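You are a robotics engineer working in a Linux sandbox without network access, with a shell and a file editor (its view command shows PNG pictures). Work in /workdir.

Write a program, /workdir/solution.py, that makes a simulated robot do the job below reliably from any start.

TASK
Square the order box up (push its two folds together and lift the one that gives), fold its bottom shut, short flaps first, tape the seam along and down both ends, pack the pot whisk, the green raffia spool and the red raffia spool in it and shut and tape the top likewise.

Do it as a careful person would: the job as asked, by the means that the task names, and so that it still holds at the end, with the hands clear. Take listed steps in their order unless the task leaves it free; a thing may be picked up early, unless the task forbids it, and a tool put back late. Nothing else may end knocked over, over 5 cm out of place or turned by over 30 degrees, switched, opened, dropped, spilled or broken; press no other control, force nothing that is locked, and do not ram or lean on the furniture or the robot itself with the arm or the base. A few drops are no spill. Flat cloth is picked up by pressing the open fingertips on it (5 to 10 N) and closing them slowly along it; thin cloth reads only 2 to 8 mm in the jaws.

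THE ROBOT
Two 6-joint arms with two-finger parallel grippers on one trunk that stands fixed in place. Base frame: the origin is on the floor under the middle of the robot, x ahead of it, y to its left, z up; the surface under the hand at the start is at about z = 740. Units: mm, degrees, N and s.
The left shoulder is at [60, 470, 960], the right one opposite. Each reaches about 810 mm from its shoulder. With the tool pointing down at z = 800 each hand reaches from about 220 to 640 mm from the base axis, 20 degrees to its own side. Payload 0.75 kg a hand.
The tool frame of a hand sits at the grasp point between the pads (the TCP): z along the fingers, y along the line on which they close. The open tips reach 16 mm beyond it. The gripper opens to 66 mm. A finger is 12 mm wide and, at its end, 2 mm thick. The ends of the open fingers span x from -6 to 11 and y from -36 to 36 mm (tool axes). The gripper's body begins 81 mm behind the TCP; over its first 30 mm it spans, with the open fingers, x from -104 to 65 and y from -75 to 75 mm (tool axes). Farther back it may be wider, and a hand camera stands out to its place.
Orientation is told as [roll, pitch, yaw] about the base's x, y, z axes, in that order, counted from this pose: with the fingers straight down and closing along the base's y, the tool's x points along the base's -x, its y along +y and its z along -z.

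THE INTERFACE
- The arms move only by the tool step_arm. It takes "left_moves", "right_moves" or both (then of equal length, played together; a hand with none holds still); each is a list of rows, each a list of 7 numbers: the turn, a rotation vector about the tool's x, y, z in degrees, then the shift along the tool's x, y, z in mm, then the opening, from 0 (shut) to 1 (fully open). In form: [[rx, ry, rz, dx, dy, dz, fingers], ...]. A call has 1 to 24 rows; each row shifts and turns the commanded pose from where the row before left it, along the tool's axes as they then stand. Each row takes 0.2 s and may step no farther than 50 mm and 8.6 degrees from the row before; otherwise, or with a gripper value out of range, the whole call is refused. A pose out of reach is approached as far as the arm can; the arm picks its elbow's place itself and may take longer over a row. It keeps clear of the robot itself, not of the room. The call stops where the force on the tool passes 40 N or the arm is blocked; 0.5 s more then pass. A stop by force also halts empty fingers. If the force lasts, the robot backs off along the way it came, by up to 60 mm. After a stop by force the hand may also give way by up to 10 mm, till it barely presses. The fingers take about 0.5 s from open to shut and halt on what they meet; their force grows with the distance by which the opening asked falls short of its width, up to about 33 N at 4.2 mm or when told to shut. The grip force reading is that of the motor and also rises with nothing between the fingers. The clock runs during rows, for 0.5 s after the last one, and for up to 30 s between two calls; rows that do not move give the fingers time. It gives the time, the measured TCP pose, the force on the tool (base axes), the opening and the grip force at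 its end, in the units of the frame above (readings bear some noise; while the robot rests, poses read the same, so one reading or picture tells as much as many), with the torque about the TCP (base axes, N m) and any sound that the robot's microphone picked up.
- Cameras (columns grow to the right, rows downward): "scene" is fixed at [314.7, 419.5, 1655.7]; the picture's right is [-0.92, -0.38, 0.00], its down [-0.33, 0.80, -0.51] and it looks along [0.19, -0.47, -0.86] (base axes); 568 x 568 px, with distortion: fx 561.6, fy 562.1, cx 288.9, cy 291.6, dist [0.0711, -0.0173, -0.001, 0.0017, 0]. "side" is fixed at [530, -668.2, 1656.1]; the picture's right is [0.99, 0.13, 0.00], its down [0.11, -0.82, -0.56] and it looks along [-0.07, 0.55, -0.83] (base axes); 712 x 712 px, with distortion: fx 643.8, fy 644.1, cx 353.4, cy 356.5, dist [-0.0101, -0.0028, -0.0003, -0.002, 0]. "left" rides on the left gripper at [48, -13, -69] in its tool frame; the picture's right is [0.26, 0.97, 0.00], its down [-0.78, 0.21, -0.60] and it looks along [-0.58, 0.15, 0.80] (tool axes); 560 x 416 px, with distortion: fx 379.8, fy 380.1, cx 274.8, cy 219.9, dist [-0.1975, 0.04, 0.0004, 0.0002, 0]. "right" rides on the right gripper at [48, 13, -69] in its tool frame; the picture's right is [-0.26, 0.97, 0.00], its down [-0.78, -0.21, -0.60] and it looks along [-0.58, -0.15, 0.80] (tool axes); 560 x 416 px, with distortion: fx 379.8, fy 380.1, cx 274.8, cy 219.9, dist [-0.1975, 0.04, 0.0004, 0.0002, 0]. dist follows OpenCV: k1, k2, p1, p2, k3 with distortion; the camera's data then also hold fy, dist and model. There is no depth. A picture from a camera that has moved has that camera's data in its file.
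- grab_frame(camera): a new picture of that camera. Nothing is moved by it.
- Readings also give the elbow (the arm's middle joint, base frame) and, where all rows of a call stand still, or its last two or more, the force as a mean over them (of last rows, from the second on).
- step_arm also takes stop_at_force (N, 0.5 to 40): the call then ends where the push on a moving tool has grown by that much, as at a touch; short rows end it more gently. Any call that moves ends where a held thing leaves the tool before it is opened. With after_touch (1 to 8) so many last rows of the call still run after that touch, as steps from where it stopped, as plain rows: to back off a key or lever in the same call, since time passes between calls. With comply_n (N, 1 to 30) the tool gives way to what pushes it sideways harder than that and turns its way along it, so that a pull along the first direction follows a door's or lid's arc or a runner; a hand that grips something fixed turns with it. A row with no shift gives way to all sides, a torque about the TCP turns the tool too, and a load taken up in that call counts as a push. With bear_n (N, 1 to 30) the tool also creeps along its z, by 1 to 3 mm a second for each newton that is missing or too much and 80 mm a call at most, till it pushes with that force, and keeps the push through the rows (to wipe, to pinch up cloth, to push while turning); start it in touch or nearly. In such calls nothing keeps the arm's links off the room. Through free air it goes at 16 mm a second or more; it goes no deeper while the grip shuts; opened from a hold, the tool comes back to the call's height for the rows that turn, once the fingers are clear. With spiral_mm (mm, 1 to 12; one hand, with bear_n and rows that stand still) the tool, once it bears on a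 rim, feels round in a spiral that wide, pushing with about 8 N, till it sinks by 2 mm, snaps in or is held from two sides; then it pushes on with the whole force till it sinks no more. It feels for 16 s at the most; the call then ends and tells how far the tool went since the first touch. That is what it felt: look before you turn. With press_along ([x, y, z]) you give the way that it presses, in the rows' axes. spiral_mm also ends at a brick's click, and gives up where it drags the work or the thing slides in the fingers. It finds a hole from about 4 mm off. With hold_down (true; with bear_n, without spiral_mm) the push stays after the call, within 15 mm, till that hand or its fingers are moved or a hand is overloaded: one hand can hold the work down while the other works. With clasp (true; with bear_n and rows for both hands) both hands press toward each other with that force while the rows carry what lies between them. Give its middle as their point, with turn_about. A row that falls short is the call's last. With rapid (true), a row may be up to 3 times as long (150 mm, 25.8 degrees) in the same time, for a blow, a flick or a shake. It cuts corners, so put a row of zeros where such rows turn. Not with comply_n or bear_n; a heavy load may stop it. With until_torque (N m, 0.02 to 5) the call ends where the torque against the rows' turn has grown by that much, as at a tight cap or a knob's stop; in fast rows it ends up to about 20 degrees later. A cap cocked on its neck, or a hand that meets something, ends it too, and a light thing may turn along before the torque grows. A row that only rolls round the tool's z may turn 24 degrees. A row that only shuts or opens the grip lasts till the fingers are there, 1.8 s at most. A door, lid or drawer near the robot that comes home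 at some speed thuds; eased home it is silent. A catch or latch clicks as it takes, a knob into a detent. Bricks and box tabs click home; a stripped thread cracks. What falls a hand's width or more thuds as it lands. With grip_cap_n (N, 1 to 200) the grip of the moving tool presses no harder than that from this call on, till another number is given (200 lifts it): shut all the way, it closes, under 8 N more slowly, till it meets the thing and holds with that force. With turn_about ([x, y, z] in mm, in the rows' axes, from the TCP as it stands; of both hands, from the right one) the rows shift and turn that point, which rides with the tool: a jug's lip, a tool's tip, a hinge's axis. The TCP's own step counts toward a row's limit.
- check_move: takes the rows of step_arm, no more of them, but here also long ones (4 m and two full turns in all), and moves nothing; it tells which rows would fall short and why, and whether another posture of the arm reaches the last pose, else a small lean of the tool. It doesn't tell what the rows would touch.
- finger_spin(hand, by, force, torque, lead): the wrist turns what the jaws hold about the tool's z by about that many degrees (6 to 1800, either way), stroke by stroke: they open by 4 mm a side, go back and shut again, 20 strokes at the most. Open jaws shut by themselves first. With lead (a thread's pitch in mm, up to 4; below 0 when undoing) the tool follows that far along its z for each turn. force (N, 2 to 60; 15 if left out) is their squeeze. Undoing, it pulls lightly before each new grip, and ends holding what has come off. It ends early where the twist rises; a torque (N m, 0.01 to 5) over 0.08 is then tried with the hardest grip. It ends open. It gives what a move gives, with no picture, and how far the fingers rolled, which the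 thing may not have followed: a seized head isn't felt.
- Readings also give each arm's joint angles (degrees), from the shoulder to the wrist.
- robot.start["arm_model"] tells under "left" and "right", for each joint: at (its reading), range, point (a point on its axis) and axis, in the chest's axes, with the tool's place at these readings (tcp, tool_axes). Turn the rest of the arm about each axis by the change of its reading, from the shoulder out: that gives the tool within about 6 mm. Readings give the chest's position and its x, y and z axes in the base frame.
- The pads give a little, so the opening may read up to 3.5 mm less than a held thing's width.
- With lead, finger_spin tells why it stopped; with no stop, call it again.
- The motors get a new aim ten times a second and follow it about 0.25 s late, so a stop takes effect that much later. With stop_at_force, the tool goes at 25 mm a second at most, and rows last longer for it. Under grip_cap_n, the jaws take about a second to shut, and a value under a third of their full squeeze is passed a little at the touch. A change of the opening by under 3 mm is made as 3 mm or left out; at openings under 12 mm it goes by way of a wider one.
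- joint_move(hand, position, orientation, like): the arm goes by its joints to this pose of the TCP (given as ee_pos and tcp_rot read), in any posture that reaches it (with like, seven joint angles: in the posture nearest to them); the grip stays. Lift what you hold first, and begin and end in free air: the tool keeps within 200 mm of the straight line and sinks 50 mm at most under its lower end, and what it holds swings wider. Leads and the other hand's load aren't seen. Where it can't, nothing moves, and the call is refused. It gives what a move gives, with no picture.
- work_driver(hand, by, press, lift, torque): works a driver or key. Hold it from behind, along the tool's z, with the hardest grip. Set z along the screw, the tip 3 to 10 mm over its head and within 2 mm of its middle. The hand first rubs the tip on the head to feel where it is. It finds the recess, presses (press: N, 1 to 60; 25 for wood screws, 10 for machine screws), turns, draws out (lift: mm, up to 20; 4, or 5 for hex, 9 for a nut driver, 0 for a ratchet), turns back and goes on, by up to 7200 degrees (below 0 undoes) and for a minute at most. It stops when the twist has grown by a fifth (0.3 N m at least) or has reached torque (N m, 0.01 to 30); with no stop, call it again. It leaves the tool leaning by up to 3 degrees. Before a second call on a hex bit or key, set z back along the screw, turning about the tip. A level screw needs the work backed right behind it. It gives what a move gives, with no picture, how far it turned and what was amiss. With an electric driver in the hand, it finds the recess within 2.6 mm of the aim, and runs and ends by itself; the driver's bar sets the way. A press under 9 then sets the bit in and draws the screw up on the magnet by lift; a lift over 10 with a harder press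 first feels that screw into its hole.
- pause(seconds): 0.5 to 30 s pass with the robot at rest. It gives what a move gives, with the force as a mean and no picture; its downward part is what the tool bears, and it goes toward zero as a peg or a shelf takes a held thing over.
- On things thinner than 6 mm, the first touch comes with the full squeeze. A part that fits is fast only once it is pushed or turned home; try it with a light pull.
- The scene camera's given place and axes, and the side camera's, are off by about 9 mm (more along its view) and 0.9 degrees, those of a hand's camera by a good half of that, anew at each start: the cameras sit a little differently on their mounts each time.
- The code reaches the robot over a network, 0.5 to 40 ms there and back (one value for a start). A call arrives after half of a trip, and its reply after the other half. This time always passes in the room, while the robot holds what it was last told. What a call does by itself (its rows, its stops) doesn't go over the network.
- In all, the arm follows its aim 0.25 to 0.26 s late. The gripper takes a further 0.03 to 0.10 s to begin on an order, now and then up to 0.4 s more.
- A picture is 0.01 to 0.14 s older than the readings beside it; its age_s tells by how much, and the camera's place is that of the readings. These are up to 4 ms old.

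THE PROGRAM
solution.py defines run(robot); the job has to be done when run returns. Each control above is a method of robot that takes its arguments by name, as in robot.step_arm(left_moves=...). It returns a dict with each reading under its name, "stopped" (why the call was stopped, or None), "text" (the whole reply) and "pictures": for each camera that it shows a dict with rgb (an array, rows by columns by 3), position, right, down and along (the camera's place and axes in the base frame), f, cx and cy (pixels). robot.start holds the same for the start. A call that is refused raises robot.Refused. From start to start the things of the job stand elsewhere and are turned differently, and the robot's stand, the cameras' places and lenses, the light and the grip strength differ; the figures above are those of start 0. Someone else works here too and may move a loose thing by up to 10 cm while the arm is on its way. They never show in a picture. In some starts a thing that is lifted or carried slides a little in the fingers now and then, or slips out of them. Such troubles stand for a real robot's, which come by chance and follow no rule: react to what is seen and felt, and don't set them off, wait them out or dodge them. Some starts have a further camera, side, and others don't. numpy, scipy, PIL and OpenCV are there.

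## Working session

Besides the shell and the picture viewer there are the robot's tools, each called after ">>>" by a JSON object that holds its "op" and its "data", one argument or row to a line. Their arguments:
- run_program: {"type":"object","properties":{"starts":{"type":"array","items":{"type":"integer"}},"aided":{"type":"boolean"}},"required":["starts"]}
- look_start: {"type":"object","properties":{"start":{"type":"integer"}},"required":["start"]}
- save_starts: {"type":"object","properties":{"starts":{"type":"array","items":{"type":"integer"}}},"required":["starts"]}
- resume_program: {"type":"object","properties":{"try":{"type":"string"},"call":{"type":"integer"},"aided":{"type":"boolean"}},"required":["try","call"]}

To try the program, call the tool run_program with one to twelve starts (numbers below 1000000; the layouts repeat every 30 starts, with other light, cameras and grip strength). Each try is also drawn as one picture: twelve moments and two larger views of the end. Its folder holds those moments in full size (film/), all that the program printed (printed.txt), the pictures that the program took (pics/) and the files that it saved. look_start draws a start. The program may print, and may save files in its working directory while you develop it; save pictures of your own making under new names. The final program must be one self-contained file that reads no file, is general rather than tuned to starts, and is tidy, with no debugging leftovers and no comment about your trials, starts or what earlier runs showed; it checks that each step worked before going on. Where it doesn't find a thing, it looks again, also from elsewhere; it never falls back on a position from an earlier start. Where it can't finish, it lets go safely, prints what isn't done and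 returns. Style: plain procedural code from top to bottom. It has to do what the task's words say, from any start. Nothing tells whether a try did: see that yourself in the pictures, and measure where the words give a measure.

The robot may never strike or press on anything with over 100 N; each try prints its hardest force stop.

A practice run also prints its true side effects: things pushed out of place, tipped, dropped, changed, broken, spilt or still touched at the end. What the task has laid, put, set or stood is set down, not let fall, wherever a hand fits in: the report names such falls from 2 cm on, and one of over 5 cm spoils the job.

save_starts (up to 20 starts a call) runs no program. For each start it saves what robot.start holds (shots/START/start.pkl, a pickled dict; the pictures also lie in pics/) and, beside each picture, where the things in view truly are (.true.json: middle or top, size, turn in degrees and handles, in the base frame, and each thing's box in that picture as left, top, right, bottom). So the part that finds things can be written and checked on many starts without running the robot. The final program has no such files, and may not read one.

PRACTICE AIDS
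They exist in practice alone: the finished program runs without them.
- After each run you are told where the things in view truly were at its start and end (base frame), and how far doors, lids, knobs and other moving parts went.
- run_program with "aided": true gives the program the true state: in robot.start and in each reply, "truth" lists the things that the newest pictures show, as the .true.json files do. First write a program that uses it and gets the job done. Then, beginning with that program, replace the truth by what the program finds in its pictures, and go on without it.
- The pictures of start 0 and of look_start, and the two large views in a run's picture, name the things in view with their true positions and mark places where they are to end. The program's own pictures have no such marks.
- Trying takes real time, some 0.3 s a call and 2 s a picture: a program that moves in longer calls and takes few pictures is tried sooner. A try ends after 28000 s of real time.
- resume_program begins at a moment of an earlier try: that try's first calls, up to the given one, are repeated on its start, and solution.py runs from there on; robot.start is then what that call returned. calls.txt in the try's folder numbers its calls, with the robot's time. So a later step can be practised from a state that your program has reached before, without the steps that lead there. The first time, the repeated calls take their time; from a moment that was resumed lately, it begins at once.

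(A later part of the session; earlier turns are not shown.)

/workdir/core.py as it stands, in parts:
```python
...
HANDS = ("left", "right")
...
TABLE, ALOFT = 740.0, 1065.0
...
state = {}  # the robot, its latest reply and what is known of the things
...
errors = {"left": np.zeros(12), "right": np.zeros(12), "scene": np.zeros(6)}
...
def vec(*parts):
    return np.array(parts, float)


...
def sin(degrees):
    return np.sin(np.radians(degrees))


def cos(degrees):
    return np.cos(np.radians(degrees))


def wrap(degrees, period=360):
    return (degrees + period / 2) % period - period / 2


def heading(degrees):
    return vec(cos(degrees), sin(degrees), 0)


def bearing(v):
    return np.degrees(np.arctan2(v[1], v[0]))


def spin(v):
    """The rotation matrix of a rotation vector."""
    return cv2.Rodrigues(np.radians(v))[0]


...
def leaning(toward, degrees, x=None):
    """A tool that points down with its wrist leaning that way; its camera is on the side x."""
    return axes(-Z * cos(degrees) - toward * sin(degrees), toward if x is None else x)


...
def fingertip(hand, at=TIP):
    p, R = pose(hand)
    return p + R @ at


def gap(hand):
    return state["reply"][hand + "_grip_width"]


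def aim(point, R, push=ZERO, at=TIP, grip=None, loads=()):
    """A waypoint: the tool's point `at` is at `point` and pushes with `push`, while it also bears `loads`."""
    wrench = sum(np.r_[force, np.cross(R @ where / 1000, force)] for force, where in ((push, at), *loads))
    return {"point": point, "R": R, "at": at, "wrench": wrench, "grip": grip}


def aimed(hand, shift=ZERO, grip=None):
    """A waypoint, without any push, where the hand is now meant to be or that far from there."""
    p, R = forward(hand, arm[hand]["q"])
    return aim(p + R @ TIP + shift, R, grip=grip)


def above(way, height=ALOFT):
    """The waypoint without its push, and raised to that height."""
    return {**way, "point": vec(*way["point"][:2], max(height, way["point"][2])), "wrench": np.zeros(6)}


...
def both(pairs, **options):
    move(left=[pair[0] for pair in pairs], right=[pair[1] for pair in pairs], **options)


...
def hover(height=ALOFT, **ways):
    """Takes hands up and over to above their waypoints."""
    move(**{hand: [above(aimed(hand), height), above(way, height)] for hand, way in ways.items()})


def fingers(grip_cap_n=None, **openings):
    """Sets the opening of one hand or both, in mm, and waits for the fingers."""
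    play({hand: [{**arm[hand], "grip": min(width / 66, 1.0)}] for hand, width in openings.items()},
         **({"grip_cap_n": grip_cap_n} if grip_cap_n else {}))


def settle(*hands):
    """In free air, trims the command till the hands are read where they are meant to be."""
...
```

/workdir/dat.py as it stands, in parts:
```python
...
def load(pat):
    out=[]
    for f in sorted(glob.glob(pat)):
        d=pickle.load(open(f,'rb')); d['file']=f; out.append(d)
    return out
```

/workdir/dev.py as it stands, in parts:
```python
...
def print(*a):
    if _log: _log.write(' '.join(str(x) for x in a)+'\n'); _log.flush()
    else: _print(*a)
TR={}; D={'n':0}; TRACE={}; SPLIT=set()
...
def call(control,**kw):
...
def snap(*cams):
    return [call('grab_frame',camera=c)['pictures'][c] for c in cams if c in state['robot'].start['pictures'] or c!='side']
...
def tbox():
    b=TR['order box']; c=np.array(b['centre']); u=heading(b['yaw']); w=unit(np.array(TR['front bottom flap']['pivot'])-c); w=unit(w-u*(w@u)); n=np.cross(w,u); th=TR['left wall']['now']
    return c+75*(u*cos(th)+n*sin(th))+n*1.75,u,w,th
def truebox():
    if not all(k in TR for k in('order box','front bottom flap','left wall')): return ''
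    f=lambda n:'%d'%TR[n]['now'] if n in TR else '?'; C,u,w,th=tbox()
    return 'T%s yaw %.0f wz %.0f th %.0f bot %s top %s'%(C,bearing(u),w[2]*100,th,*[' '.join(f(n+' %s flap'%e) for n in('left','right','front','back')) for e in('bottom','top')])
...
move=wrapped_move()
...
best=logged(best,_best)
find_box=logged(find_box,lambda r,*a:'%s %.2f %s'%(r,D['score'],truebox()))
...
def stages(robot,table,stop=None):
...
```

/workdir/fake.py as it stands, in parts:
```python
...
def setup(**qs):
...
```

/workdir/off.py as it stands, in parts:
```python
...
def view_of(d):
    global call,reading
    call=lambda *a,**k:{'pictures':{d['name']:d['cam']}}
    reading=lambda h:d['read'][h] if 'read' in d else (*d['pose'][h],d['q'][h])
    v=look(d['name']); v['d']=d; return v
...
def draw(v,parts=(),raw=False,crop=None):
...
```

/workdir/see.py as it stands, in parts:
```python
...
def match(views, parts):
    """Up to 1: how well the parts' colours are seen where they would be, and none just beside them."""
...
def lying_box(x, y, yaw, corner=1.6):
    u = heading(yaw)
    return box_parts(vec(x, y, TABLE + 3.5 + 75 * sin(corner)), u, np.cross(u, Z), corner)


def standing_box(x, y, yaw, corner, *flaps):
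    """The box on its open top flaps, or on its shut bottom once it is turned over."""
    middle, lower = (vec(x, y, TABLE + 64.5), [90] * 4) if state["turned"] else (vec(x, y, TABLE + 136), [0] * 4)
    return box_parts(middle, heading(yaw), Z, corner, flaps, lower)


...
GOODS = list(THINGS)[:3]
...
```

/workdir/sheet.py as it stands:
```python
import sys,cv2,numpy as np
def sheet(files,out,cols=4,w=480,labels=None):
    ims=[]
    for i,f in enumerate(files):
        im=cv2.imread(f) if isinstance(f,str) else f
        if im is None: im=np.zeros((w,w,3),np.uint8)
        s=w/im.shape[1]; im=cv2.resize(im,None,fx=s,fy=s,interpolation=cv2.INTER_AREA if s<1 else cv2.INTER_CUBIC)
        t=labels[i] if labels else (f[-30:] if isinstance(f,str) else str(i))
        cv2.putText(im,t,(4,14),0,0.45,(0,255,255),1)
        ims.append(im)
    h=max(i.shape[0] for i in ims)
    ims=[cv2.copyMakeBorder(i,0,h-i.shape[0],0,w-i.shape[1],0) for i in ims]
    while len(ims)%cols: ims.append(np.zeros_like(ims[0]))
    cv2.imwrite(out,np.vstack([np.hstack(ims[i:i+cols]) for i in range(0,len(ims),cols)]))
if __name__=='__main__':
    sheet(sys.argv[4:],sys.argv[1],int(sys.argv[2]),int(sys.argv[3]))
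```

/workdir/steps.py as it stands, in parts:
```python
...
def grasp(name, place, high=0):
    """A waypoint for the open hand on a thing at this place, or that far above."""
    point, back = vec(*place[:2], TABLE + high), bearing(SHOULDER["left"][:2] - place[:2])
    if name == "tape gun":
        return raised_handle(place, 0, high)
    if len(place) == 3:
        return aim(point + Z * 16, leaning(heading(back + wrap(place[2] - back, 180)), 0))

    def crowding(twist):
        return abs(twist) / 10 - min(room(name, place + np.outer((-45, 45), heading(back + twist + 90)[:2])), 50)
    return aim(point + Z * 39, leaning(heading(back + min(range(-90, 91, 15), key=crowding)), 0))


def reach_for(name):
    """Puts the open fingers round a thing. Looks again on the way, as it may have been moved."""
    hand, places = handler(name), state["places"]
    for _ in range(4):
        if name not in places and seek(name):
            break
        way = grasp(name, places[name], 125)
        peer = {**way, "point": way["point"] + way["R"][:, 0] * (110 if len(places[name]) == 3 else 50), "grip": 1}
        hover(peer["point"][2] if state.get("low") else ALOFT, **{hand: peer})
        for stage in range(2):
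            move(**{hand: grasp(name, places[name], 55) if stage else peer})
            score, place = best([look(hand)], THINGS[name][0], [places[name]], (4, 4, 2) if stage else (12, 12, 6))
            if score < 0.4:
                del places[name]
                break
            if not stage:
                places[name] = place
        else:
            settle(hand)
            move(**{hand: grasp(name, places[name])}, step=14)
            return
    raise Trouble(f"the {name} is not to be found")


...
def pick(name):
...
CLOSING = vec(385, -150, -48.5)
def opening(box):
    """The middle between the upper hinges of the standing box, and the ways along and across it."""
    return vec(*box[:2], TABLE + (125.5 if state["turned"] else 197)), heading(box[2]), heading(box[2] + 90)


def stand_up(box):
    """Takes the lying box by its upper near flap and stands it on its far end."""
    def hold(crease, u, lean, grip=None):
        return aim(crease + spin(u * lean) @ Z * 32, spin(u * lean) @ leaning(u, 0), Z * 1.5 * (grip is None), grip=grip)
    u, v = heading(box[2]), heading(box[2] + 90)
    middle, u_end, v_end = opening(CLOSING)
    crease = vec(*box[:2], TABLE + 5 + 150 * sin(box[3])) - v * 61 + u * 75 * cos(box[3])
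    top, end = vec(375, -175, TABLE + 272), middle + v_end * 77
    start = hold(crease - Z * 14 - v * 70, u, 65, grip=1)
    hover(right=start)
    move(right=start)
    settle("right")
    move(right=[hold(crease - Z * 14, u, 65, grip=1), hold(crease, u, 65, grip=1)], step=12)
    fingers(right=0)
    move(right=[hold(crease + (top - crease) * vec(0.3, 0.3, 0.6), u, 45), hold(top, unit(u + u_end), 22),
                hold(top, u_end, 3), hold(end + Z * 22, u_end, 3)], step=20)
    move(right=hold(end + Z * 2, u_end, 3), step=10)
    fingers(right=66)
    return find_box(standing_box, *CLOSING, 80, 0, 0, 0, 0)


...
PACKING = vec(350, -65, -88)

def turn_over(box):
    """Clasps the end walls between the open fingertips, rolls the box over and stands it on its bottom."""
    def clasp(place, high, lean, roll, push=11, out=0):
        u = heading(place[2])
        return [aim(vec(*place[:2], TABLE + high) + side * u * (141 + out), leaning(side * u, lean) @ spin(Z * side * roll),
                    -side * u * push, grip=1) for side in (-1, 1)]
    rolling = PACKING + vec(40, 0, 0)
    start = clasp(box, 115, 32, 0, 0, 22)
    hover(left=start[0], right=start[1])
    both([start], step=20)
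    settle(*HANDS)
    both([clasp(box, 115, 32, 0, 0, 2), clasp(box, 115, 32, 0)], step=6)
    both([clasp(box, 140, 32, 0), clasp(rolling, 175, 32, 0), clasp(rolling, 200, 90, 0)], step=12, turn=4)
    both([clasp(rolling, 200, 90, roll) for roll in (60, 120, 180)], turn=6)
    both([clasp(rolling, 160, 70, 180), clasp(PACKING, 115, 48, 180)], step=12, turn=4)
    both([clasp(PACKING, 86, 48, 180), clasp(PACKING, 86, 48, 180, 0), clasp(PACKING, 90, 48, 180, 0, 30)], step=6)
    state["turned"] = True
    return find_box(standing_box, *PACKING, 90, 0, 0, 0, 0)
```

```bash
cd /workdir
python3 - <<'E'
s=open('steps.py').read()
i=s.index('def turn_over')
s=s[:i]+'''def shove(box, goal):
    """Takes the standing box between the open fingertips and turns it on the table."""
    def clasp(place, push, out=0):
        u = heading(place[2])
        return [aim(vec(*place[:2], TABLE + 115) + side * u * (144 + out), leaning(side * u, 32), -side * u * push, grip=1)
                for side in (-1, 1)]
    start = clasp(box, 0, 22)
    hover(left=start[0], right=start[1])
    both([start], step=20)
    both([clasp(box, 0), clasp(box, 6)], step=7)
    both([clasp(goal, 6), clasp(goal, 0), clasp(goal, 0, 25)], step=12, turn=4)
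    return find_box(standing_box, *goal, *box[3:])


def tip_over(box):
    """Clasps the end walls with the ends of the pads and lays the box down with its open end toward the robot.

    The pads are beside its centre of weight, so it hangs as it is to lie even if it turns between them."""
    def clasp(place, across, high, roll, push=12, out=0, lean=85):
        u, v = heading(place[2]), heading(place[2] + 90)
        return [aim(vec(*place[:2], TABLE + high) + v * across + side * u * (141 + out),
                    leaning(side * u, lean) @ spin(Z * side * roll), -side * u * push, grip=0) for side in (-1, 1)]
    goal = vec(450, box[1], -88)
    start = clasp(box, -50, 170, 0, 0, 30, 45)
    hover(left=start[0], right=start[1])
    both([start, clasp(box, -50, 126, 0, 0, 18)], step=20)
    settle(*HANDS)
    both([clasp(box, -50, 126, 0, 0, 2), clasp(box, -50, 126, 0)], step=6)
    both([clasp(box, -40, 175, 15), clasp(box, -10, 205, 45), clasp(goal, -10, 200, 90), clasp(goal, -10, 155, 90)], step=12, turn=6)
    both([clasp(goal, -10, 126, 90), clasp(goal, -10, 126, 90, 0), clasp(goal, -10, 130, 90, 0, 25)], step=6)
    both([clasp(goal, -10, 220, 45, 0, 50, 50)])
    state["turned"] = True
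    return find_box(lying_box, *goal, 90)
'''
s=s.replace('''def stand_up(box):
    """Takes the lying box by its upper near flap and stands it on its far end."""''','''def stand_up(box, goal):
    """Takes the lying box by its upper near flap and stands it on its far end."""''')
s=s.replace("middle, u_end, v_end = opening(CLOSING)","middle, u_end, v_end = opening(goal)")
s=s.replace("top, end = vec(375, -175, TABLE + 272), middle + v_end * 77","top, end = vec(375, goal[1] - 25, middle[2] + 75), middle + v_end * 77")
s=s.replace("return find_box(standing_box, *CLOSING, 80, 0, 0, 0, 0)","return find_box(standing_box, *goal, 90 if state[\"turned\"] else 80, 0, 0, 0, 0)")
open('steps.py','w').write(s)
s=open('see.py').read()
s=s.replace("np.cross(u, Z), corner)","np.cross(u, Z), corner, far=[90 * state[\"turned\"]] * 4)")
open('see.py','w').write(s)
E
cat > e1.py <<'E'
TRACE.update(tip_over=('scene',),stand_up=('scene',)); SPLIT.update(['tip_over','stand_up'])
def run(robot):
    stages(robot,[('refit',0),('shove',lambda b:shove(b,vec(400,-140,-88))),('tip',tip_over),('up2',lambda b:stand_up(b,PACKING))])
E
./mk see.py steps.py dev.py e1.py; python3 - <<'E'
from fake import *
setup(); S.TRACE.clear(); b=S.shove(np.r_[CLOSING,90],vec(400,-140,-88)); b=S.tip_over(b); S.stand_up(b,PACKING)
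E
```

```text
shove:1052 l n17 [71 15 72 -13 64 25] q5min 64 s560 | r n17 [12 35 39 32 116 -107] q5min 92 s588 MISS 0 3
shove:1053 l n12 [71 26 97 -25 29 41] q5min 29 s514 | r n12 [13 41 71 28 86 -125] q5min 86 s580
shove:1054 l n8 [70 29 91 -22 31 38] q5min 30 s464 | r n8 [15 39 74 28 84 -124] q5min 84 s524
shove:1055 l n18 [45 31 88 33 41 -65] q5min 33 s493 | r n18 [8 13 118 41 53 -111] q5min 51 s505
shove:1056 l n17 [56 8 75 11 90 -5] q5min 44 s550 | r n17 [38 -8 96 10 96 -6] q5min 57 s457
tip_over:1069 l n13 [46 9 87 36 54 -55] q5min 54 s513 | r n13 [2 -10 109 45 84 -97] q5min 84 s449
tip_over:1070 l n8 [46 18 104 56 34 -83] q5min 34 s470 | r n8 [2 2 128 52 63 -121] q5min 63 s386
tip_over:1070 l n9 [41 38 115 128 68 -160] q5min 33 s406 | r n9 [-8 34 129 79 88 -163] q5min 65 s314
tip_over:1072 l n3 [43 39 113 129 66 -159] q5min 66 s384 | r n3 [-5 34 129 81 87 -163] q5min 87 s314
tip_over:1072 l n5 [43 39 112 129 66 -159] q5min 66 s385 | r n5 [-5 34 129 82 87 -163] q5min 87 s312
tip_over:1073 l n5 [42 32 112 125 62 -136] q5min 62 s387 | r n5 [-5 25 129 82 89 -139] q5min 87 s315
tip_over:1073 l n5 [39 31 106 119 60 -98] q5min 60 s410 | r n5 [-4 23 122 82 89 -100] q5min 89 s346
tip_over:1073 l n8 [34 37 95 113 60 -47] q5min 60 s451 | r n8 [-4 30 109 82 90 -50] q5min 89 s397
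tip_over:1073 l n4 [34 43 95 115 63 -53] q5min 61 s453 | r n4 [-4 37 109 83 89 -56] q5min 89 s400
tip_over:1074 l n5 [34 48 93 117 64 -56] q5min 63 s457 | r n5 [-4 42 108 83 89 -60] q5min 89 s404
tip_over:1074 l n7 [34 48 93 117 64 -56] q5min 64 s457 | r n7 [-4 42 108 83 89 -60] q5min 89 s404
tip_over:1074 l n5 [32 45 98 115 66 -57] q5min 64 s454 | r n5 [-7 42 107 80 91 -59] q5min 89 s407
tip_over:1075 l n9 [35 23 89 55 48 -40] q5min 48 s472 | r n9 [-3 14 104 52 77 -70] q5min 77 s420
tip_over:1077 l n11 [52 14 68 11 92 -5] q5min 51 s534 | r n11 [33 -9 97 11 93 -6] q5min 80 s466
stand_up:844 r n15 [84 -3 114 -69 74 16] q5min 74 s443
stand_up:845 r n6 [84 17 127 -81 65 50] q5min 65 s364
stand_up:847 r n6 [72 20 123 -89 58 47] q5min 58 s342
stand_up:847 r n2 [72 17 122 -88 59 45] q5min 58 s343
fingers:303 r n1 [72 17 122 -88 59 45] q5min 59 s343
stand_up:849 r n3 [66 10 109 -54 52 6] q5min 52 s397
stand_up:849 r n5 [60 17 84 -20 68 -26] q5min 54 s488
stand_up:849 r n3 [52 27 66 -2 85 -40] q5min 73 s538
stand_up:849 r n4 [49 41 51 -2 86 -43] q5min 85 s570
stand_up:851 r n2 [49 42 54 -2 82 -42] q5min 82 s567
fingers:303 r n1 [49 42 54 -2 82 -42] q5min 82 s564
   CLOSE 14 row 6/20 [359 14 1203] stand_up:853
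stand_up:853 l n20 [55 -9 96 11 87 -8] q5min 87 s534 | r n20 [48 -9 97 10 94 -6] q5min 83 s588
```

```bash
cd /workdir; sed -i 's/    hover(right=start)$/    hover(left=overview("left"), right=start)/' steps.py; grep -n 'hover(left=overview' steps.py; ./mk see.py steps.py dev.py e1.py; cat e1.py
```

```text
198:    hover(left=overview("left"), right=start)
TRACE.update(tip_over=('scene',),stand_up=('scene',)); SPLIT.update(['tip_over','stand_up'])
def run(robot):
    stages(robot,[('refit',0),('shove',lambda b:shove(b,vec(400,-140,-88))),('tip',tip_over),('up2',lambda b:stand_up(b,PACKING))])
```

>>> {"op": "resume_program", "data": {
  "try": "063_start7",
  "call": 260,
  "aided": true
}}

```text
start 7: the program ran to its end; ended at 441 s after 64 calls; force stops 0; side effects: none; picture: runs/067_start7/film.png
truly, at the start (base frame, mm): order box middle [418.0, -122.0, 742.0], turned -85.0 degrees; pot whisk middle [418.0, 147.0, 764.0], turned 85.0 degrees; order box inside top [364.0, -126.0, 818.0], turned -85.0 degrees; green raffia spool middle [327.0, 262.0, 768.0], turned 8.0 degrees; red raffia spool middle [539.0, 269.0, 768.0], turned 23.0 degrees; order box front bottom flap middle [320.0, -130.0, 742.0], turned to 0.0 degrees (shut 90.0, open 0.0); order box left bottom flap middle [318.0, -67.0, 748.0], turned to 0.0 degrees (shut 90.0, open 0.0); order box left wall middle [413.0, -59.0, 748.0], turned to 2.0 degrees (shut 90.0, open 0.0); order box back bottom flap middle [332.0, -279.0, 751.0], turned to 0.0 degrees (shut 90.0, open 0.0); order box back wall middle [430.0, -271.0, 751.0], turned to 178.0 degrees (shut 90.0, open 0.0); order box left top flap middle [507.0, -51.0, 748.0], turned to 0.0 degrees (shut 90.0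, open 0.0); order box front top flap middle [517.0, -113.0, 742.0], turned to 0.0 degrees (shut 90.0, open 0.0); order box right bottom flap middle [341.0, -341.0, 744.0], turned to -0.0 degrees (shut 90.0, open 0.0); order box right wall middle [436.0, -334.0, 744.0], turned to 2.0 degrees (shut 90.0, open 0.0); order box back top flap middle [529.0, -263.0, 751.0], turned to 0.0 degrees (shut 90.0, open 0.0); order box right top flap middle [530.0, -326.0, 744.0], turned to -0.0 degrees (shut 90.0, open 0.0)
truly, at the end (base frame, mm): order box middle [430.0, -64.0, 802.0], turned -88.0 degrees; pot whisk middle [461.0, 161.0, 764.0], turned 90.0 degrees; order box inside top [353.0, -66.0, 748.0], turned -88.0 degrees; green raffia spool middle [327.0, 262.0, 768.0], turned 8.0 degrees; red raffia spool middle [539.0, 269.0, 768.0], turned 23.0 degrees; order box right top flap middle [358.0, -209.0, 897.0], turned to -0.0 degrees (shut 90.0, open 0.0); order box back top flap middle [278.0, -75.0, 901.0], turned to 1.1 degrees (shut 90.0, open 0.0); order box left top flap middle [349.0, 70.0, 897.0], turned to 0.0 degrees (shut 90.0, open 0.0); order box right wall middle [358.0, -209.0, 802.0], turned to 87.4 degrees (shut 90.0, open 0.0); order box front top flap middle [429.0, -64.0, 901.0], turned to 1.3 degrees (shut 90.0, open 0.0); order box back wall middle [277.0, -75.0, 802.0], turned to 92.6 degrees (shut 90.0, open 0.0); order box left wall middle [349.0, 70.0, 802.0], turned to 87.4 degrees (shut 90.0, open 0.0); order box right bottom flap middle [355.0, -171.0, 746.0], turned to 90.6 degrees (shut 90.0, open 0.0); order box back bottom flap middle [315.0, -74.0, 742.0], turned to 90.2 degrees (shut 90.0, open 0.0); order box left bottom flap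 middle [352.0, 32.0, 746.0], turned to 89.9 degrees (shut 90.0, open 0.0); order box front bottom flap middle [392.0, -65.0, 742.0], turned to 90.2 degrees (shut 90.0, open 0.0)
truly, parts that move: order box front bottom flap turns from 90 (shut) to 0 (open) degrees: 0 at the start, 0 to 90.3 on the way, 90.2 at the end; order box left bottom flap turns from 90 (shut) to 0 (open) degrees: 0 at the start, 0 to 91.7 on the way, 89.9 at the end; order box left wall turns from 90 (shut) to 0 (open) degrees: 2 at the start, 2 to 87.5 on the way, 87.4 at the end; order box back bottom flap turns from 90 (shut) to 0 (open) degrees: 0 at the start, 0 to 90.4 on the way, 90.2 at the end; order box back wall turns from 90 (shut) to 0 (open) degrees: 178 at the start, 92.5 to 178 on the way, 92.6 at the end; order box left top flap turns from 90 (shut) to 0 (open) degrees: 0 at the start, 0 to 0 on the way, 0 at the end; order box front top flap turns from 90 (shut) to 0 (open) degrees: 0 at the start, -14.4 to 2.6 on the way, 1.3 at the end; order box right bottom flap turns from 90 (shut) to 0 (open) degrees: -0 at the start, -0 to 93.5 on the way, 90.6 at the end
```

```bash
cd /workdir; ./L 135
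```

```text
067_start7
resumed 063_start7/state/369.1.pkl refit 0.3
#269 find_box [462 -140 -84 88 90 90 102 92] 0.90 T[465 -136 876] yaw -83 wz 100 th 88 bot 91 93 90 90 top 0 0 1 1
== shove call 266 t 387.5
 tip_over:1069 l e[-0 0 3] F[-9 9 -4] w0 q[43 15 78 34 55 -53] | r e[1 -3 -2] F[-8 -0 -2] w0 q[1 6 91 44 89 -98]
  #271  T[465 -136 876] yaw -83 wz 100 th 88 bot 91 93 90 90 top 0 0 1 1
 tip_over:1070 l e[3 -2 4] F[3 -1 3] w0 q[43 23 95 52 36 -78] | r e[-2 -4 -3] F[1 -0 3] w0 q[1 15 109 47 70 -119]
  #273  T[465 -136 876] yaw -83 wz 100 th 88 bot 91 93 90 90 top 0 0 1 1
 tip_over:1070 l e[2 -4 6] F[-7 5 5] w0 q[38 41 107 127 65 -155] | r e[-1 -2 -4] F[-6 1 4] w0 q[-7 41 108 75 92 -151]
  #275  T[465 -136 876] yaw -83 wz 100 th 88 bot 91 93 90 90 top 0 0 1 1
 tip_over:1072 l e[1 1 0] F[-8 8 5] w0 q[39 42 105 128 63 -155] | r e[-2 -2 -3] F[7 -2 -9] w0 q[-5 41 110 78 91 -151]
  #278  T[466 -137 876] yaw -83 wz 100 th 88 bot 91 93 90 90 top 0 0 1 1
 tip_over:1072 l e[3 1 -0] F[-8 19 3] w0 q[40 43 104 129 63 -155] | r e[-2 -2 -3] F[6 -14 -7] w0 q[-5 41 110 79 91 -151]
  #280  T[467 -138 877] yaw -83 wz 100 th 88 bot 91 93 90 90 top 0 0 0 1
 tip_over:1073 l e[-4 -2 -8] F[-2 14 -9] w0 q[39 37 104 124 59 -133] | r e[2 -4 -3] F[1 -13 -7] w0 q[-5 35 108 79 92 -128]
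  #282  T[476 -138 910] yaw -81 wz 97 th 88 bot 91 93 90 90 top 0 0 0 0
 tip_over:1073 l e[-6 -3 -8] F[-3 12 -9] w0 q[36 36 98 118 57 -95] | r e[0 -4 -2] F[1 -13 -6] w0 q[-4 34 100 80 93 -90]
  #284  T[498 -136 914] yaw -81 wz 73 th 88 bot 91 93 90 90 top 0 0 0 0
 tip_over:1073 l e[-1 1 -2] F[-12 18 3] w0 q[35 38 95 113 61 -47] | r e[-1 -1 -3] F[10 -14 -8] w0 q[-4 31 110 82 90 -50]
  #286  T[454 -139 888] yaw -87 wz 2 th 88 bot 90 92 90 90 top 0 0 0 0
 tip_over:1073 l e[1 1 -1] F[-8 19 4] w0 q[34 43 95 116 62 -53] | r e[-2 -0 -0] F[-6 -13 2] w0 q[-4 37 109 82 89 -56]
  #288  T[455 -138 845] yaw -88 wz 2 th 88 bot 90 92 90 90 top 0 0 0 0
 tip_over:1074 l e[3 1 1] F[-9 20 8] w0 q[34 48 93 117 64 -56] | r e[2 -0 6] F[-7 -12 11] w0 q[-4 41 108 83 89 -59]
  #290  T[457 -137 820] yaw -87 wz 0 th 88 bot 90 92 90 90 top 0 0 0 1
 tip_over:1074 l e[3 2 0] F[-8 7 5] w0 q[34 48 93 117 64 -56] | r e[2 -1 2] F[-5 -0 5] w0 q[-4 42 107 83 89 -60]
  #292  T[457 -138 820] yaw -87 wz 0 th 87 bot 90 92 90 90 top 0 0 0 1
 tip_over:1074 l e[-1 0 -5] F[9 -8 -9] w0 q[32 46 98 116 66 -57] | r e[-0 0 -1] F[-3 1 -4] w0 q[-7 42 107 80 91 -59]
  #294  T[457 -138 818] yaw -87 wz 0 th 87 bot 90 92 90 90 top 0 0 0 1
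 tip_over:1075 l e[-2 -0 -5] F[1 0 -6] w0 q[35 23 89 56 48 -40] | r e[-2 1 -2] F[2 -0 -6] w0 q[-4 14 104 52 77 -70]
  #296  T[457 -138 818] yaw -87 wz 0 th 87 bot 90 92 90 90 top 0 0 0 1
#300 find_box [453 -142 -88 93] 0.91 T[457 -138 818] yaw -87 wz 0 th 87 bot 90 92 90 90 top 0 0 0 1
== tip call 297 t 417.7
 stand_up:844 l e[-3 -1 -0] F[10 -7 4] w66 q[32 -5 94 10 99 -5] | r e[-1 -4 -5] F[-0 0 5] w66 q[83 -3 115 -68 74 15]
  #302  T[457 -138 818] yaw -87 wz 0 th 87 bot 90 92 90 90 top 0 0 0 1
 stand_up:845 r e[-1 -6 -3] F[0 2 4] w66 q[83 17 127 -81 65 50]
  #304  T[457 -138 818] yaw -87 wz 0 th 87 bot 90 92 90 90 top 0 0 0 1
 stand_up:847 r e[-0 1 2] F[-4 -6 4] w66 q[72 20 122 -89 58 47]
  #307  T[457 -138 818] yaw -87 wz 0 th 87 bot 90 92 90 90 top 0 0 0 1
 stand_up:847 r e[0 1 -2] F[2 -1 -8] w66 q[72 18 122 -88 58 44]
  #309  T[457 -138 818] yaw -87 wz 0 th 87 bot 90 92 90 90 top 0 0 0 1
 stand_up:849 r e[4 -1 8] F[2 1 -3] w3 q[66 10 109 -55 52 5]
  #312  T[430 -127 837] yaw -88 wz -40 th 87 bot 89 91 90 90 top 0 0 -13 1
 stand_up:849 r e[-1 -2 1] F[-6 -10 -3] w2 q[60 17 84 -20 69 -27]
  #314  T[336 -96 847] yaw -88 wz -91 th 87 bot 89 90 90 90 top 0 0 -1 1
 stand_up:849 r e[0 -2 1] F[-8 -10 -4] w2 q[52 27 66 -3 86 -40]
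  #316  T[309 -98 867] yaw -88 wz -100 th 87 bot 89 90 90 90 top 0 0 -1 1
 stand_up:849 r e[-1 -3 -2] F[-12 -13 -3] w2 q[49 41 52 -2 86 -43]
  #318  T[359 -70 811] yaw -88 wz -100 th 87 bot 89 90 90 90 top 0 0 -1 1
 stand_up:851 r e[1 -2 3] F[8 8 13] w2 q[49 41 54 -3 83 -43]
  #320  T[353 -70 802] yaw -88 wz -100 th 87 bot 89 90 90 90 top 0 0 2 1
#325 find_box [351 -74 -88 92 4 -16 -0 6] 0.87 T[353 -70 802] yaw -88 wz -100 th 87 bot 89 90 90 90 top 0 0 1 1
== up2 call 322 t 440.8
```

```bash
cd /workdir; python3 - <<'E'
s=open('steps.py').read()
i=s.index('def shove')
s=s[:i]+'''def clasp(place, across, high, roll, push, out=0, leans=(85, 85), grip=0):
    """Waypoints for both hands' fingertips on the end walls. They hold only when nearly square to the walls."""
    u, v = heading(place[2]), heading(place[2] + 90)
    return [aim(vec(*place[:2], TABLE + high) + v * across + side * u * (141 + out),
                leaning(side * u, lean) @ spin(Z * side * roll), -side * u * push, grip=grip) for side, lean in zip((-1, 1), leans)]


def shove(box, goal):
    """Takes the standing box between the open fingertips and turns it on the table."""
    def between(place, push, out=0, lean=83):
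        return clasp(place, 0, 135, 0, push, out + 2, (32, lean), 1)
    start = between(box, 0, 25, 45)
    hover(left=start[0], right=start[1])
    both([start, between(box, 0, 18)], step=20)
    both([between(box, 0), between(box, 9)], step=7)
    both([between(goal, 9), between(goal, 0), between(goal, 0, 25), between(goal, 0, 30, 45)], step=12, turn=4)
    return find_box(standing_box, *goal, *box[3:])


def tip_over(box):
    """Clasps the end walls and lays the box down with its open end toward the robot.

    The fingertips are level with its centre of weight, so it hangs as it is to lie even if it turns between them."""
    goal = vec(450, box[1], -88)
    start = clasp(box, -50, 170, 0, 0, 30, (45, 45))
    hover(left=start[0], right=start[1])
    both([start, clasp(box, -50, 126, 0, 0, 18)], step=20)
    settle(*HANDS)
    both([clasp(box, -50, 126, 0, 0, 2), clasp(box, -50, 126, 0, 12)], step=6)
    both([clasp(box, -40, 175, 15, 12), clasp(box, -10, 205, 45, 12), clasp(goal, -10, 200, 90, 12),
          clasp(goal, -10, 155, 90, 12)], step=12, turn=6)
    both([clasp(goal, -10, 126, 90, 12), clasp(goal, -10, 126, 90, 0), clasp(goal, -10, 130, 90, 0, 25)], step=6)
    both([clasp(goal, -10, 220, 45, 0, 50, (50, 50))])
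    state["turned"] = True
    return find_box(lying_box, *goal, 90)


def spread(box):
    """Folds both long flaps outward at once, so far that they stay out of the hand's way."""
    middle, u, v = opening(box)

    def arc(angle, push, off=3):
        across, high = 73 + 55 * sin(angle) - off * cos(angle), 55 * cos(angle) + off * sin(angle)
        return [aim(middle + side * v * across + Z * high, leaning(side * u, 35),
                    push * (side * v * cos(angle) - Z * sin(angle)), grip=0) for side in (-1, 1)]
    start = arc(0, 0, 25)
    hover(left=start[0], right=start[1])
    both([start], step=15)
    both([arc(angle, push) for angle, push in ((0, 1), (25, 4), (50, 7), (75, 8), (95, 8), (107, 8))], step=8)
    call("pause", seconds=2)
    both([arc(90, 4), arc(65, 1), arc(40, 0, 8), arc(20, 0, 15)], step=10)
    return find_box(standing_box, *box[:4], 0, 0, -45, -45)
'''
open('steps.py','w').write(s)
s=open('L').read()
s=s.replace("min(C,key=lambda c:(round(abs(c[1]-float(m[3])),1),abs(c[0]-int(m[2]))))[0]","max(c[0] for c in C if c[1]<float(m[3])+.35)")
open('L','w').write(s)
E
cat > e1.py <<'E'
TRACE.update(spread=('scene',)); SPLIT.update(['spread'])
def run(robot):
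    stages(robot,[('up2',0),('spread',spread)])
E
./mk see.py steps.py dev.py e1.py; ./L 100 067 ==; python3 - <<'E'
from fake import *
setup(); S.TRACE.clear(); b=S.shove(np.r_[CLOSING,90],vec(400,-140,-88));S.state['turned']=True; S.spread(np.r_[PACKING,90])
E
```

```text
067_start7
== shove call 268 t 387.5
== tip call 299 t 417.7
== up2 call 324 t 440.8
shove:1057 l n19 [71 15 72 -13 64 25] q5min 64 s560 | r n19 [8 39 39 45 118 -106] q5min 92 s588 MISS 0 4
shove:1058 l n16 [71 25 95 -22 32 38] q5min 32 s512 | r n16 [4 67 47 66 120 -122] q5min 98 s581
shove:1059 l n8 [70 28 90 -20 34 35] q5min 33 s468 | r n8 [5 64 53 65 118 -125] q5min 118 s573
shove:1060 l n30 [45 29 88 32 43 -63] q5min 35 s497 | r n30 [1 14 119 54 61 -124] q5min 61 s552
shove:1061 l n17 [56 8 75 11 90 -5] q5min 47 s547 | r n17 [38 -8 96 10 96 -6] q5min 64 s446
spread:1091 l n11 [60 25 58 17 66 -30] q5min 66 s557 | r n11 [40 17 70 28 72 -56] q5min 72 s529
spread:1092 l n10 [60 28 80 24 42 -41] q5min 42 s550 | r n10 [40 22 90 36 50 -71] q5min 50 s521
spread:1093 l n4 [63 27 83 22 40 -39] q5min 40 s497 | r n4 [38 25 85 36 53 -72] q5min 51 s484
spread:1093 l n5 [65 25 87 21 37 -36] q5min 37 s488 | r n5 [37 29 80 35 55 -72] q5min 53 s502
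spread:1093 l n4 [68 25 90 21 34 -35] q5min 34 s477 | r n4 [35 33 75 35 56 -73] q5min 55 s514
spread:1093 l n4 [69 26 92 22 30 -35] q5min 30 s467 | r n4 [35 37 73 36 55 -75] q5min 55 s520
spread:1093 l n4 [69 28 94 24 27 -37] q5min 27 s459 | r n4 [34 39 74 37 53 -76] q5min 53 s519
spread:1093 l n2 [69 29 94 25 26 -39] q5min 26 s455 | r n2 [35 39 75 38 52 -78] q5min 52 s517
spread:1095 l n3 [69 27 94 23 28 -36] q5min 26 s456 | r n3 [34 38 73 37 54 -76] q5min 53 s519
spread:1095 l n3 [69 25 92 21 32 -35] q5min 29 s463 | r n3 [35 36 74 36 56 -74] q5min 54 s519
spread:1095 l n4 [66 25 88 21 36 -35] q5min 33 s476 | r n4 [36 31 78 35 56 -72] q5min 56 s515
spread:1095 l n3 [64 26 84 22 40 -38] q5min 37 s487 | r n3 [38 27 83 35 54 -71] q5min 54 s502
spread:1096 l n14 [55 -9 96 11 87 -8] q5min 44 s546 | r n14 [48 -9 97 10 94 -6] q5min 58 s549
```

```bash
cd /workdir; python3 - <<'E'
s=open('steps.py').read()
s=s.replace("return aim(point + Z * 16, leaning(heading(back + wrap(place[2] - back, 180)), 0))","return aim(point + Z * 17, leaning(Y, 9, heading(back + wrap(place[2] - back, 180))))")
s=s.replace("return aim(point + Z * 39, leaning(heading(back + min(range(-90, 91, 15), key=crowding)), 0))","return aim(point + Z * 34, leaning(heading(back + min(range(-90, 91, 15), key=crowding)), 10))")
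s=s.replace('hover(peer["point"][2] if state.get("low") else ALOFT, **{hand: peer})','hover(**{hand: peer})')
s+='''

def way_in(name, box, low):
    """Waypoints down into the box. The whisk goes in with its left end first, beside the middle; the spools stand next to it."""
    middle, u, v = opening(box)
    floor = vec(*middle[:2], 0)
    if name == "pot whisk":
        return [aim(floor + u * along - v * across + Z * high, spin(u * 5) @ leaning(-u, lean)) for along, across, high, lean in
                ((15, 0, 1015, 20), (15, 0, 955, 20), (-10, 0, 935, 18), (-10, 5, 880, 12), (0, 12, 840, 9), (0, 12, low, 8))]
    along = -50 if name == GOODS[1] else 22
    return [aim(floor + u * along + v * across + Z * high, leaning(-v, 10)) for across, high in
            ((25, 1015), (30, 890), (39, 835), (36, low))]


def pack(name, box):
    """Takes a good from the table and sets it down in the box."""
    pick(name)
    del state["places"][name]
    low = max(aimed("left")["point"][2] + 12, TABLE + 37)
    move(left=above(aimed("left"), 1015), step=20)
    box = find_box(standing_box, *box, free=["right"])
    ways = way_in(name, box, low)
    move(left=ways[0], step=20)
    settle("left")
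    move(left=ways[1:], step=10)
    fingers(left=min(gap("left") + 10, 66))
    move(left=[aimed("left", Z * 60), above(aimed("left"), 1000)], step=15)
    return box
'''
open('steps.py','w').write(s)
E
cat > e1.py <<'E'
def goodsrep():
    snap('scene','left'); C,u,w,th=tbox(); B=spin(Z*bearing(u)); f=lambda p:np.r_[((p-C)@B)[:2],p[2]]
    print('     tip',f(fingertip('left')),*['%s %s y%.0f t%.0f'%(n[:3],f(np.array(TR[n]['centre'])),TR[n]['yaw'],TR[n].get('tilt',-1)) for n in GOODS if n in TR and np.linalg.norm(np.array(TR[n]['centre'])-fingertip('left'))<130],truebox()[:25],truebox()[-14:])
TRACE.update(spread=('scene',),pack=goodsrep); SPLIT.update(['spread','pack'])
def run(robot):
    stages(robot,[('up2',0),('spread',spread)]+[(n[:3],lambda b,n=n:pack(n,b)) for n in GOODS]+[('x',lambda b:goodsrep())])
E
./mk see.py steps.py dev.py e1.py
```

```text
(no output)
```

>>> {"op": "resume_program", "data": {
  "try": "067_start7",
  "call": 324,
  "aided": true
}}

```text
start 7: the program ran to its end; ended at 566 s after 129 calls; force stops 0; side effects: order red is still touched; picture: runs/068_start7/film.png
truly, at the start (base frame, mm): order box middle [418.0, -122.0, 742.0], turned -85.0 degrees; pot whisk middle [418.0, 147.0, 764.0], turned 85.0 degrees; order box inside top [364.0, -126.0, 818.0], turned -85.0 degrees; green raffia spool middle [327.0, 262.0, 768.0], turned 8.0 degrees; red raffia spool middle [539.0, 269.0, 768.0], turned 23.0 degrees; order box front bottom flap middle [320.0, -130.0, 742.0], turned to 0.0 degrees (shut 90.0, open 0.0); order box left bottom flap middle [318.0, -67.0, 748.0], turned to 0.0 degrees (shut 90.0, open 0.0); order box left wall middle [413.0, -59.0, 748.0], turned to 2.0 degrees (shut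 90.0, open 0.0); order box back bottom flap middle [332.0, -279.0, 751.0], turned to 0.0 degrees (shut 90.0, open 0.0); order box back wall middle [430.0, -271.0, 751.0], turned to 178.0 degrees (shut 90.0, open 0.0); order box left top flap middle [507.0, -51.0, 748.0], turned to 0.0 degrees (shut 90.0, open 0.0); order box front top flap middle [517.0, -113.0, 742.0], turned to 0.0 degrees (shut 90.0, open 0.0); order box right bottom flap middle [341.0, -341.0, 744.0], turned to -0.0 degrees (shut 90.0, open 0.0); order box right wall middle [436.0, -334.0, 744.0], turned to 2.0 degrees (shut 90.0, open 0.0); order box back top flap middle [529.0, -263.0, 751.0], turned to 0.0 degrees (shut 90.0, open 0.0); order box right top flap middle [530.0, -326.0, 744.0], turned to -0.0 degrees (shut 90.0, open 0.0)
truly, at the end (base frame, mm): order box middle [429.0, -60.0, 802.0], turned -87.0 degrees; pot whisk middle [343.0, -73.0, 772.0], turned 2.0 degrees; green raffia spool middle [390.0, -19.0, 774.0], turned 48.0 degrees; red raffia spool middle [538.0, 267.0, 1008.0], turned 23.0 degrees; order box right top flap middle [359.0, -206.0, 897.0], turned to -0.0 degrees (shut 90.0, open 0.0); order box left top flap middle [346.0, 72.0, 897.0], turned to 0.0 degrees (shut 90.0, open 0.0); order box right wall middle [359.0, -206.0, 802.0], turned to 87.5 degrees (shut 90.0, open 0.0); order box back top flap middle [242.0, -75.0, 881.0], turned to -62.0 degrees (shut 90.0, open 0.0); order box left wall middle [346.0, 72.0, 802.0], turned to 87.5 degrees (shut 90.0, open 0.0); order box front top flap middle [464.0, -59.0, 879.0], turned to -66.0 degrees (shut 90.0, open 0.0); order box right bottom flap middle [356.0, -168.0, 746.0], turned to 89.8 degrees (shut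 90.0, open 0.0); leaflet middle [778.0, 29.0, 873.0], turned -95.0 degrees; order box back wall middle [276.0, -73.0, 802.0], turned to 92.5 degrees (shut 90.0, open 0.0); red tape gun middle [459.0, -537.0, 769.0], turned 6.0 degrees; order box left bottom flap middle [350.0, 34.0, 746.0], turned to 89.8 degrees (shut 90.0, open 0.0); order box back bottom flap middle [314.0, -72.0, 742.0], turned to 90.1 degrees (shut 90.0, open 0.0)
truly, parts that move: order box front bottom flap turns from 90 (shut) to 0 (open) degrees: 0 at the start, 0 to 90.3 on the way, 90.2 at the end; order box left bottom flap turns from 90 (shut) to 0 (open) degrees: 0 at the start, 0 to 91.7 on the way, 89.8 at the end; order box left wall turns from 90 (shut) to 0 (open) degrees: 2 at the start, 2 to 87.5 on the way, 87.5 at the end; order box back bottom flap turns from 90 (shut) to 0 (open) degrees: 0 at the start, 0 to 90.4 on the way, 90.1 at the end; order box back wall turns from 90 (shut) to 0 (open) degrees: 178 at the start, 92.5 to 178 on the way, 92.5 at the end; order box left top flap turns from 90 (shut) to 0 (open) degrees: 0 at the start, 0 to 0 on the way, 0 at the end; order box front top flap turns from 90 (shut) to 0 (open) degrees: 0 at the start, -119 to 2.6 on the way, -66 at the end; order box right bottom flap turns from 90 (shut) to 0 (open) degrees: -0 at the start, -0 to 93.5 on the way, 89.8 at the end
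```

```bash
cd /workdir; ./L 150 | sed 's/ q\[[^]]*\]//g'
```

```text
068_start7
resumed 067_start7/state/440.8.pkl up2 0.7
 spread:1091 l e[-1 2 -2] F[-8 15 -6] w0 | r e[-0 -1 -4] F[-8 -6 -5] w0
  #327  T[353 -70 802] yaw -88 wz -100 th 87 bot 89 90 90 90 top 0 0 1 1
 spread:1092 l e[-0 1 -1] F[2 -2 5] w0 | r e[-3 -1 -2] F[0 0 4] w0
  #329  T[353 -70 802] yaw -88 wz -100 th 87 bot 89 90 90 90 top 0 0 1 1
 spread:1093 l e[3 2 -5] F[10 -16 -1] w0 | r e[-5 1 -1] F[-11 -6 -0] w0
  #331  T[354 -68 802] yaw -87 wz -100 th 87 bot 89 90 90 90 top 0 0 -3 -3
 spread:1093 l e[8 3 -4] F[13 -15 -0] w0 | r e[-8 4 -1] F[-16 -6 3] w0
  #333  T[355 -65 802] yaw -87 wz -100 th 87 bot 89 90 90 90 top 0 0 -18 -18
 spread:1093 l e[13 3 3] F[13 -13 8] w0 | r e[-6 5 1] F[-14 -3 7] w0
  #335  T[355 -65 802] yaw -87 wz -100 th 87 bot 89 90 90 90 top 0 0 -41 -31
 spread:1093 l e[6 2 -2] F[5 -5 10] w0 | r e[-6 4 -1] F[-10 -3 8] w0
  #337  T[355 -65 802] yaw -87 wz -100 th 87 bot 89 90 90 90 top 0 0 -72 -71
 spread:1093 l e[5 3 -3] F[3 -3 10] w0 | r e[-6 4 -3] F[-1 2 9] w0
  #339  T[355 -65 802] yaw -87 wz -100 th 87 bot 89 90 90 90 top 0 0 -99 -97
 spread:1093 l e[6 3 -2] F[1 -5 11] w0 | r e[-9 4 -5] F[3 2 10] w0
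  #341  T[354 -65 802] yaw -87 wz -100 th 88 bot 89 90 90 90 top 0 0 -117 -110
 spread:1095 l e[4 3 -4] F[1 -0 -2] w0 | r e[-6 3 -5] F[3 4 -3] w0
  #344  T[354 -66 802] yaw -87 wz -100 th 88 bot 89 90 90 90 top 0 0 -96 -93
 spread:1095 l e[-1 3 -7] F[1 1 -7] w0 | r e[-2 -1 -7] F[11 8 -5] w0
  #346  T[353 -67 802] yaw -87 wz -100 th 88 bot 89 90 90 90 top 0 0 -70 -67
 spread:1095 l e[-1 2 -6] F[-0 -0 -6] w0 | r e[-3 -3 -8] F[13 9 -2] w0
  #348  T[353 -67 802] yaw -87 wz -100 th 88 bot 89 90 90 90 top 0 0 -66 -62
 spread:1095 l e[-2 1 -3] F[-7 12 -0] w0 | r e[-1 -2 -7] F[12 8 -2] w0
  #350  T[353 -67 802] yaw -87 wz -100 th 88 bot 89 90 90 90 top 0 0 -66 -62
#354 find_box [350 -72 -88 92 3 -0 -67 -69] 0.90 T[353 -67 802] yaw -87 wz -100 th 88 bot 89 90 90 90 top 0 0 -66 -62
== spread call 353 t 466.4
#363 reach_for pot w 0.81 [456 157 -1] err [-5 -4]
 pack:1116 l e[-3 -1 -0] F[-8 6 -7] w41
     tip [-218 112 1015] pot [-224 118 1018] y90 t0 T[353 -67 802] yaw -87 wz op 0 0 -66 -62
#370 find_box [351 -71 -88 94 4 1 -66 -69] 0.86 T[353 -67 802] yaw -87 wz -100 th 88 bot 89 90 90 90 top 0 0 -66 -62
   CLOSE 10 row 13/14 [294 -129 1182] pack:1119
 pack:1119 l e[-3 0 0] F[-12 20 -8] w41
     tip [18 -6 1015] pot [12 1 1020] y7 t32 T[353 -67 802] yaw -87 wz op 0 0 -66 -62
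   CLOSE 10 row 0/1 [294 -129 1182] settle:320
   CLOSE 11 row 0/5 [294 -129 1182] pack:1121
 pack:1121 l e[1 -1 0] F[-11 22 -6] w41
     tip [20 -2 955] pot [14 4 960] y6 t26 T[353 -67 802] yaw -87 wz op 0 0 -66 -62
 pack:1121 l e[2 -2 -6] F[13 -24 1] w41
     tip [-4 -0 929] pot [-10 5 933] y5 t23 T[353 -67 802] yaw -87 wz op 0 0 -66 -62
 pack:1121 l e[3 -1 1] F[-11 21 -4] w41
     tip [-5 -4 881] pot [-10 1 886] y5 t19 T[353 -67 802] yaw -87 wz op 0 0 -66 -62
 pack:1121 l e[2 -1 1] F[-11 22 -2] w41
     tip [5 -12 841] pot [0 -7 847] y4 t17 T[353 -67 802] yaw -87 wz op 0 0 -66 -62
 pack:1121 l e[2 -3 10] F[-7 17 10] w41
     tip [8 -12 787] pot [3 -7 792] y4 t17 T[353 -67 802] yaw -87 wz op 0 0 -66 -71
 pack:1123 l e[1 -0 -4] F[1 -0 -6] w51
     tip [4 -13 833] pot [5 -6 772] y2 t11 T[353 -67 802] yaw -87 wz op 0 0 -66 -62
   CLOSE 5 row 11/12 [294 -129 1182] pack:1123
 pack:1123 l e[0 -2 -2] F[-0 0 -6] w51
     tip [6 -14 998] T[353 -67 802] yaw -87 wz op 0 0 -66 -62
== pot call 395 t 502.4
   CLOSE 6 row 0/26 [294 -129 1182] reach_for:684
#405 reach_for green 0.85 [324 258] err [-3 -4]
 pack:1116 l e[-2 1 -1] F[-0 -0 -7] w50
     tip [-327 -14 1014] gre [-332 -9 1009] y7 t0 T[353 -67 802] yaw -87 wz op 0 0 -66 -62
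#412 find_box [351 -72 -88 93 3 7 -66 -69] 0.85 T[353 -67 802] yaw -87 wz -100 th 88 bot 89 89 90 90 top 0 0 -66 -62
 pack:1119 l e[0 3 -2] F[-10 18 -8] w50
     tip [-48 24 1013] gre [-53 30 1009] y47 t9 T[353 -67 802] yaw -87 wz op 0 0 -66 -62
 pack:1121 l e[-2 -3 8] F[-0 -1 2] w50
     tip [-42 26 898] gre [-47 32 894] y49 t0 T[353 -67 802] yaw -87 wz op 0 0 -66 -62
 pack:1121 l e[-2 -3 5] F[2 -5 4] w50
     tip [-42 35 840] pot [5 -6 772] y2 t11 gre [-46 41 835] y49 t0 T[353 -67 802] yaw -87 wz op 0 0 -66 -62
 pack:1121 l e[2 -2 5] F[-0 1 3] w50
     tip [-43 36 791] pot [5 -10 772] y2 t20 gre [-47 41 786] y49 t1 T[353 -67 802] yaw -87 wz op 0 0 -66 -62
 pack:1123 l e[0 -0 -1] F[0 0 -7] w60
     tip [-45 34 845] pot [5 -10 772] y2 t20 gre [-46 40 774] y48 t5 T[353 -67 802] yaw -87 wz op 0 0 -66 -62
 pack:1123 l e[1 -1 -1] F[0 -1 -6] w60
     tip [-44 35 999] T[353 -67 802] yaw -87 wz op 0 0 -66 -62
== gre call 433 t 541.4
#441 reach_for red r 0.84 [537 264] err [-2 -5]
 pack:1116 l e[-2 -3 -6] F[-6 2 -6] w50
     tip [-318 199 1009] red [-325 202 1005] y23 t0 T[353 -67 802] yaw -87 wz op 0 0 -66 -62
TROUBLE red the box does not look as it should
```

```bash
cd /workdir; cat dat.py | head -20; ls runs/068_start7/data | tail -7; cat > c14.py <<'E'
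from off import *
from sheet import sheet
import sys
fs=sorted(glob.glob('runs/068_start7/data/*.pkl'))[-6:]
D=[pickle.load(open(f,'rb')) for f in fs]
state.update(D[0]['state']); errors.update(D[0]['errors'])
V=[view_of(d) for d in D]; ims=[]
for i in(0,2,4):
    s,b=best(V[i:i+2],standing_box,[state['box']],(30,30,10,12,20,20,20,20)); print(s,b,[match([v],standing_box(*b)) for v in V[i:i+2]])
    if i==0:
        for v in V[:2]: ims+=[draw(v,standing_box(*b),True,60),draw(v,standing_box(*b),False,60)]
sheet(ims,'v/a.png',4,330)
E
python3 c14.py
```

```text
import pickle,glob,numpy as np,cv2
from sheet import sheet
def load(pat):
    out=[]
    for f in sorted(glob.glob(pat)):
        d=pickle.load(open(f,'rb')); d['file']=f; out.append(d)
    return out
445_left.pkl
447_scene.pkl
448_right.pkl
450_scene.pkl
451_right.pkl
453_scene.pkl
454_right.pkl
0.7285243172285724 [349.4 -72.1 -87.6  92.4   3.8   6.7 -63.3 -68.1] [np.float64(0.18515140186915888), np.float64(0.8181881498432915)]
0.6876041682653202 [349.6 -68.8 -88.6  94.9   4.3  -0.  -64.7 -69.1] [np.float64(0.19631226765799253), np.float64(0.8141342756183745)]
0.7590120889813001 [350.  -72.5 -87.9  92.5   3.4 -11.  -64.  -69.1] [np.float64(0.1587684264033113), np.float64(0.8927872701186905)]
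```

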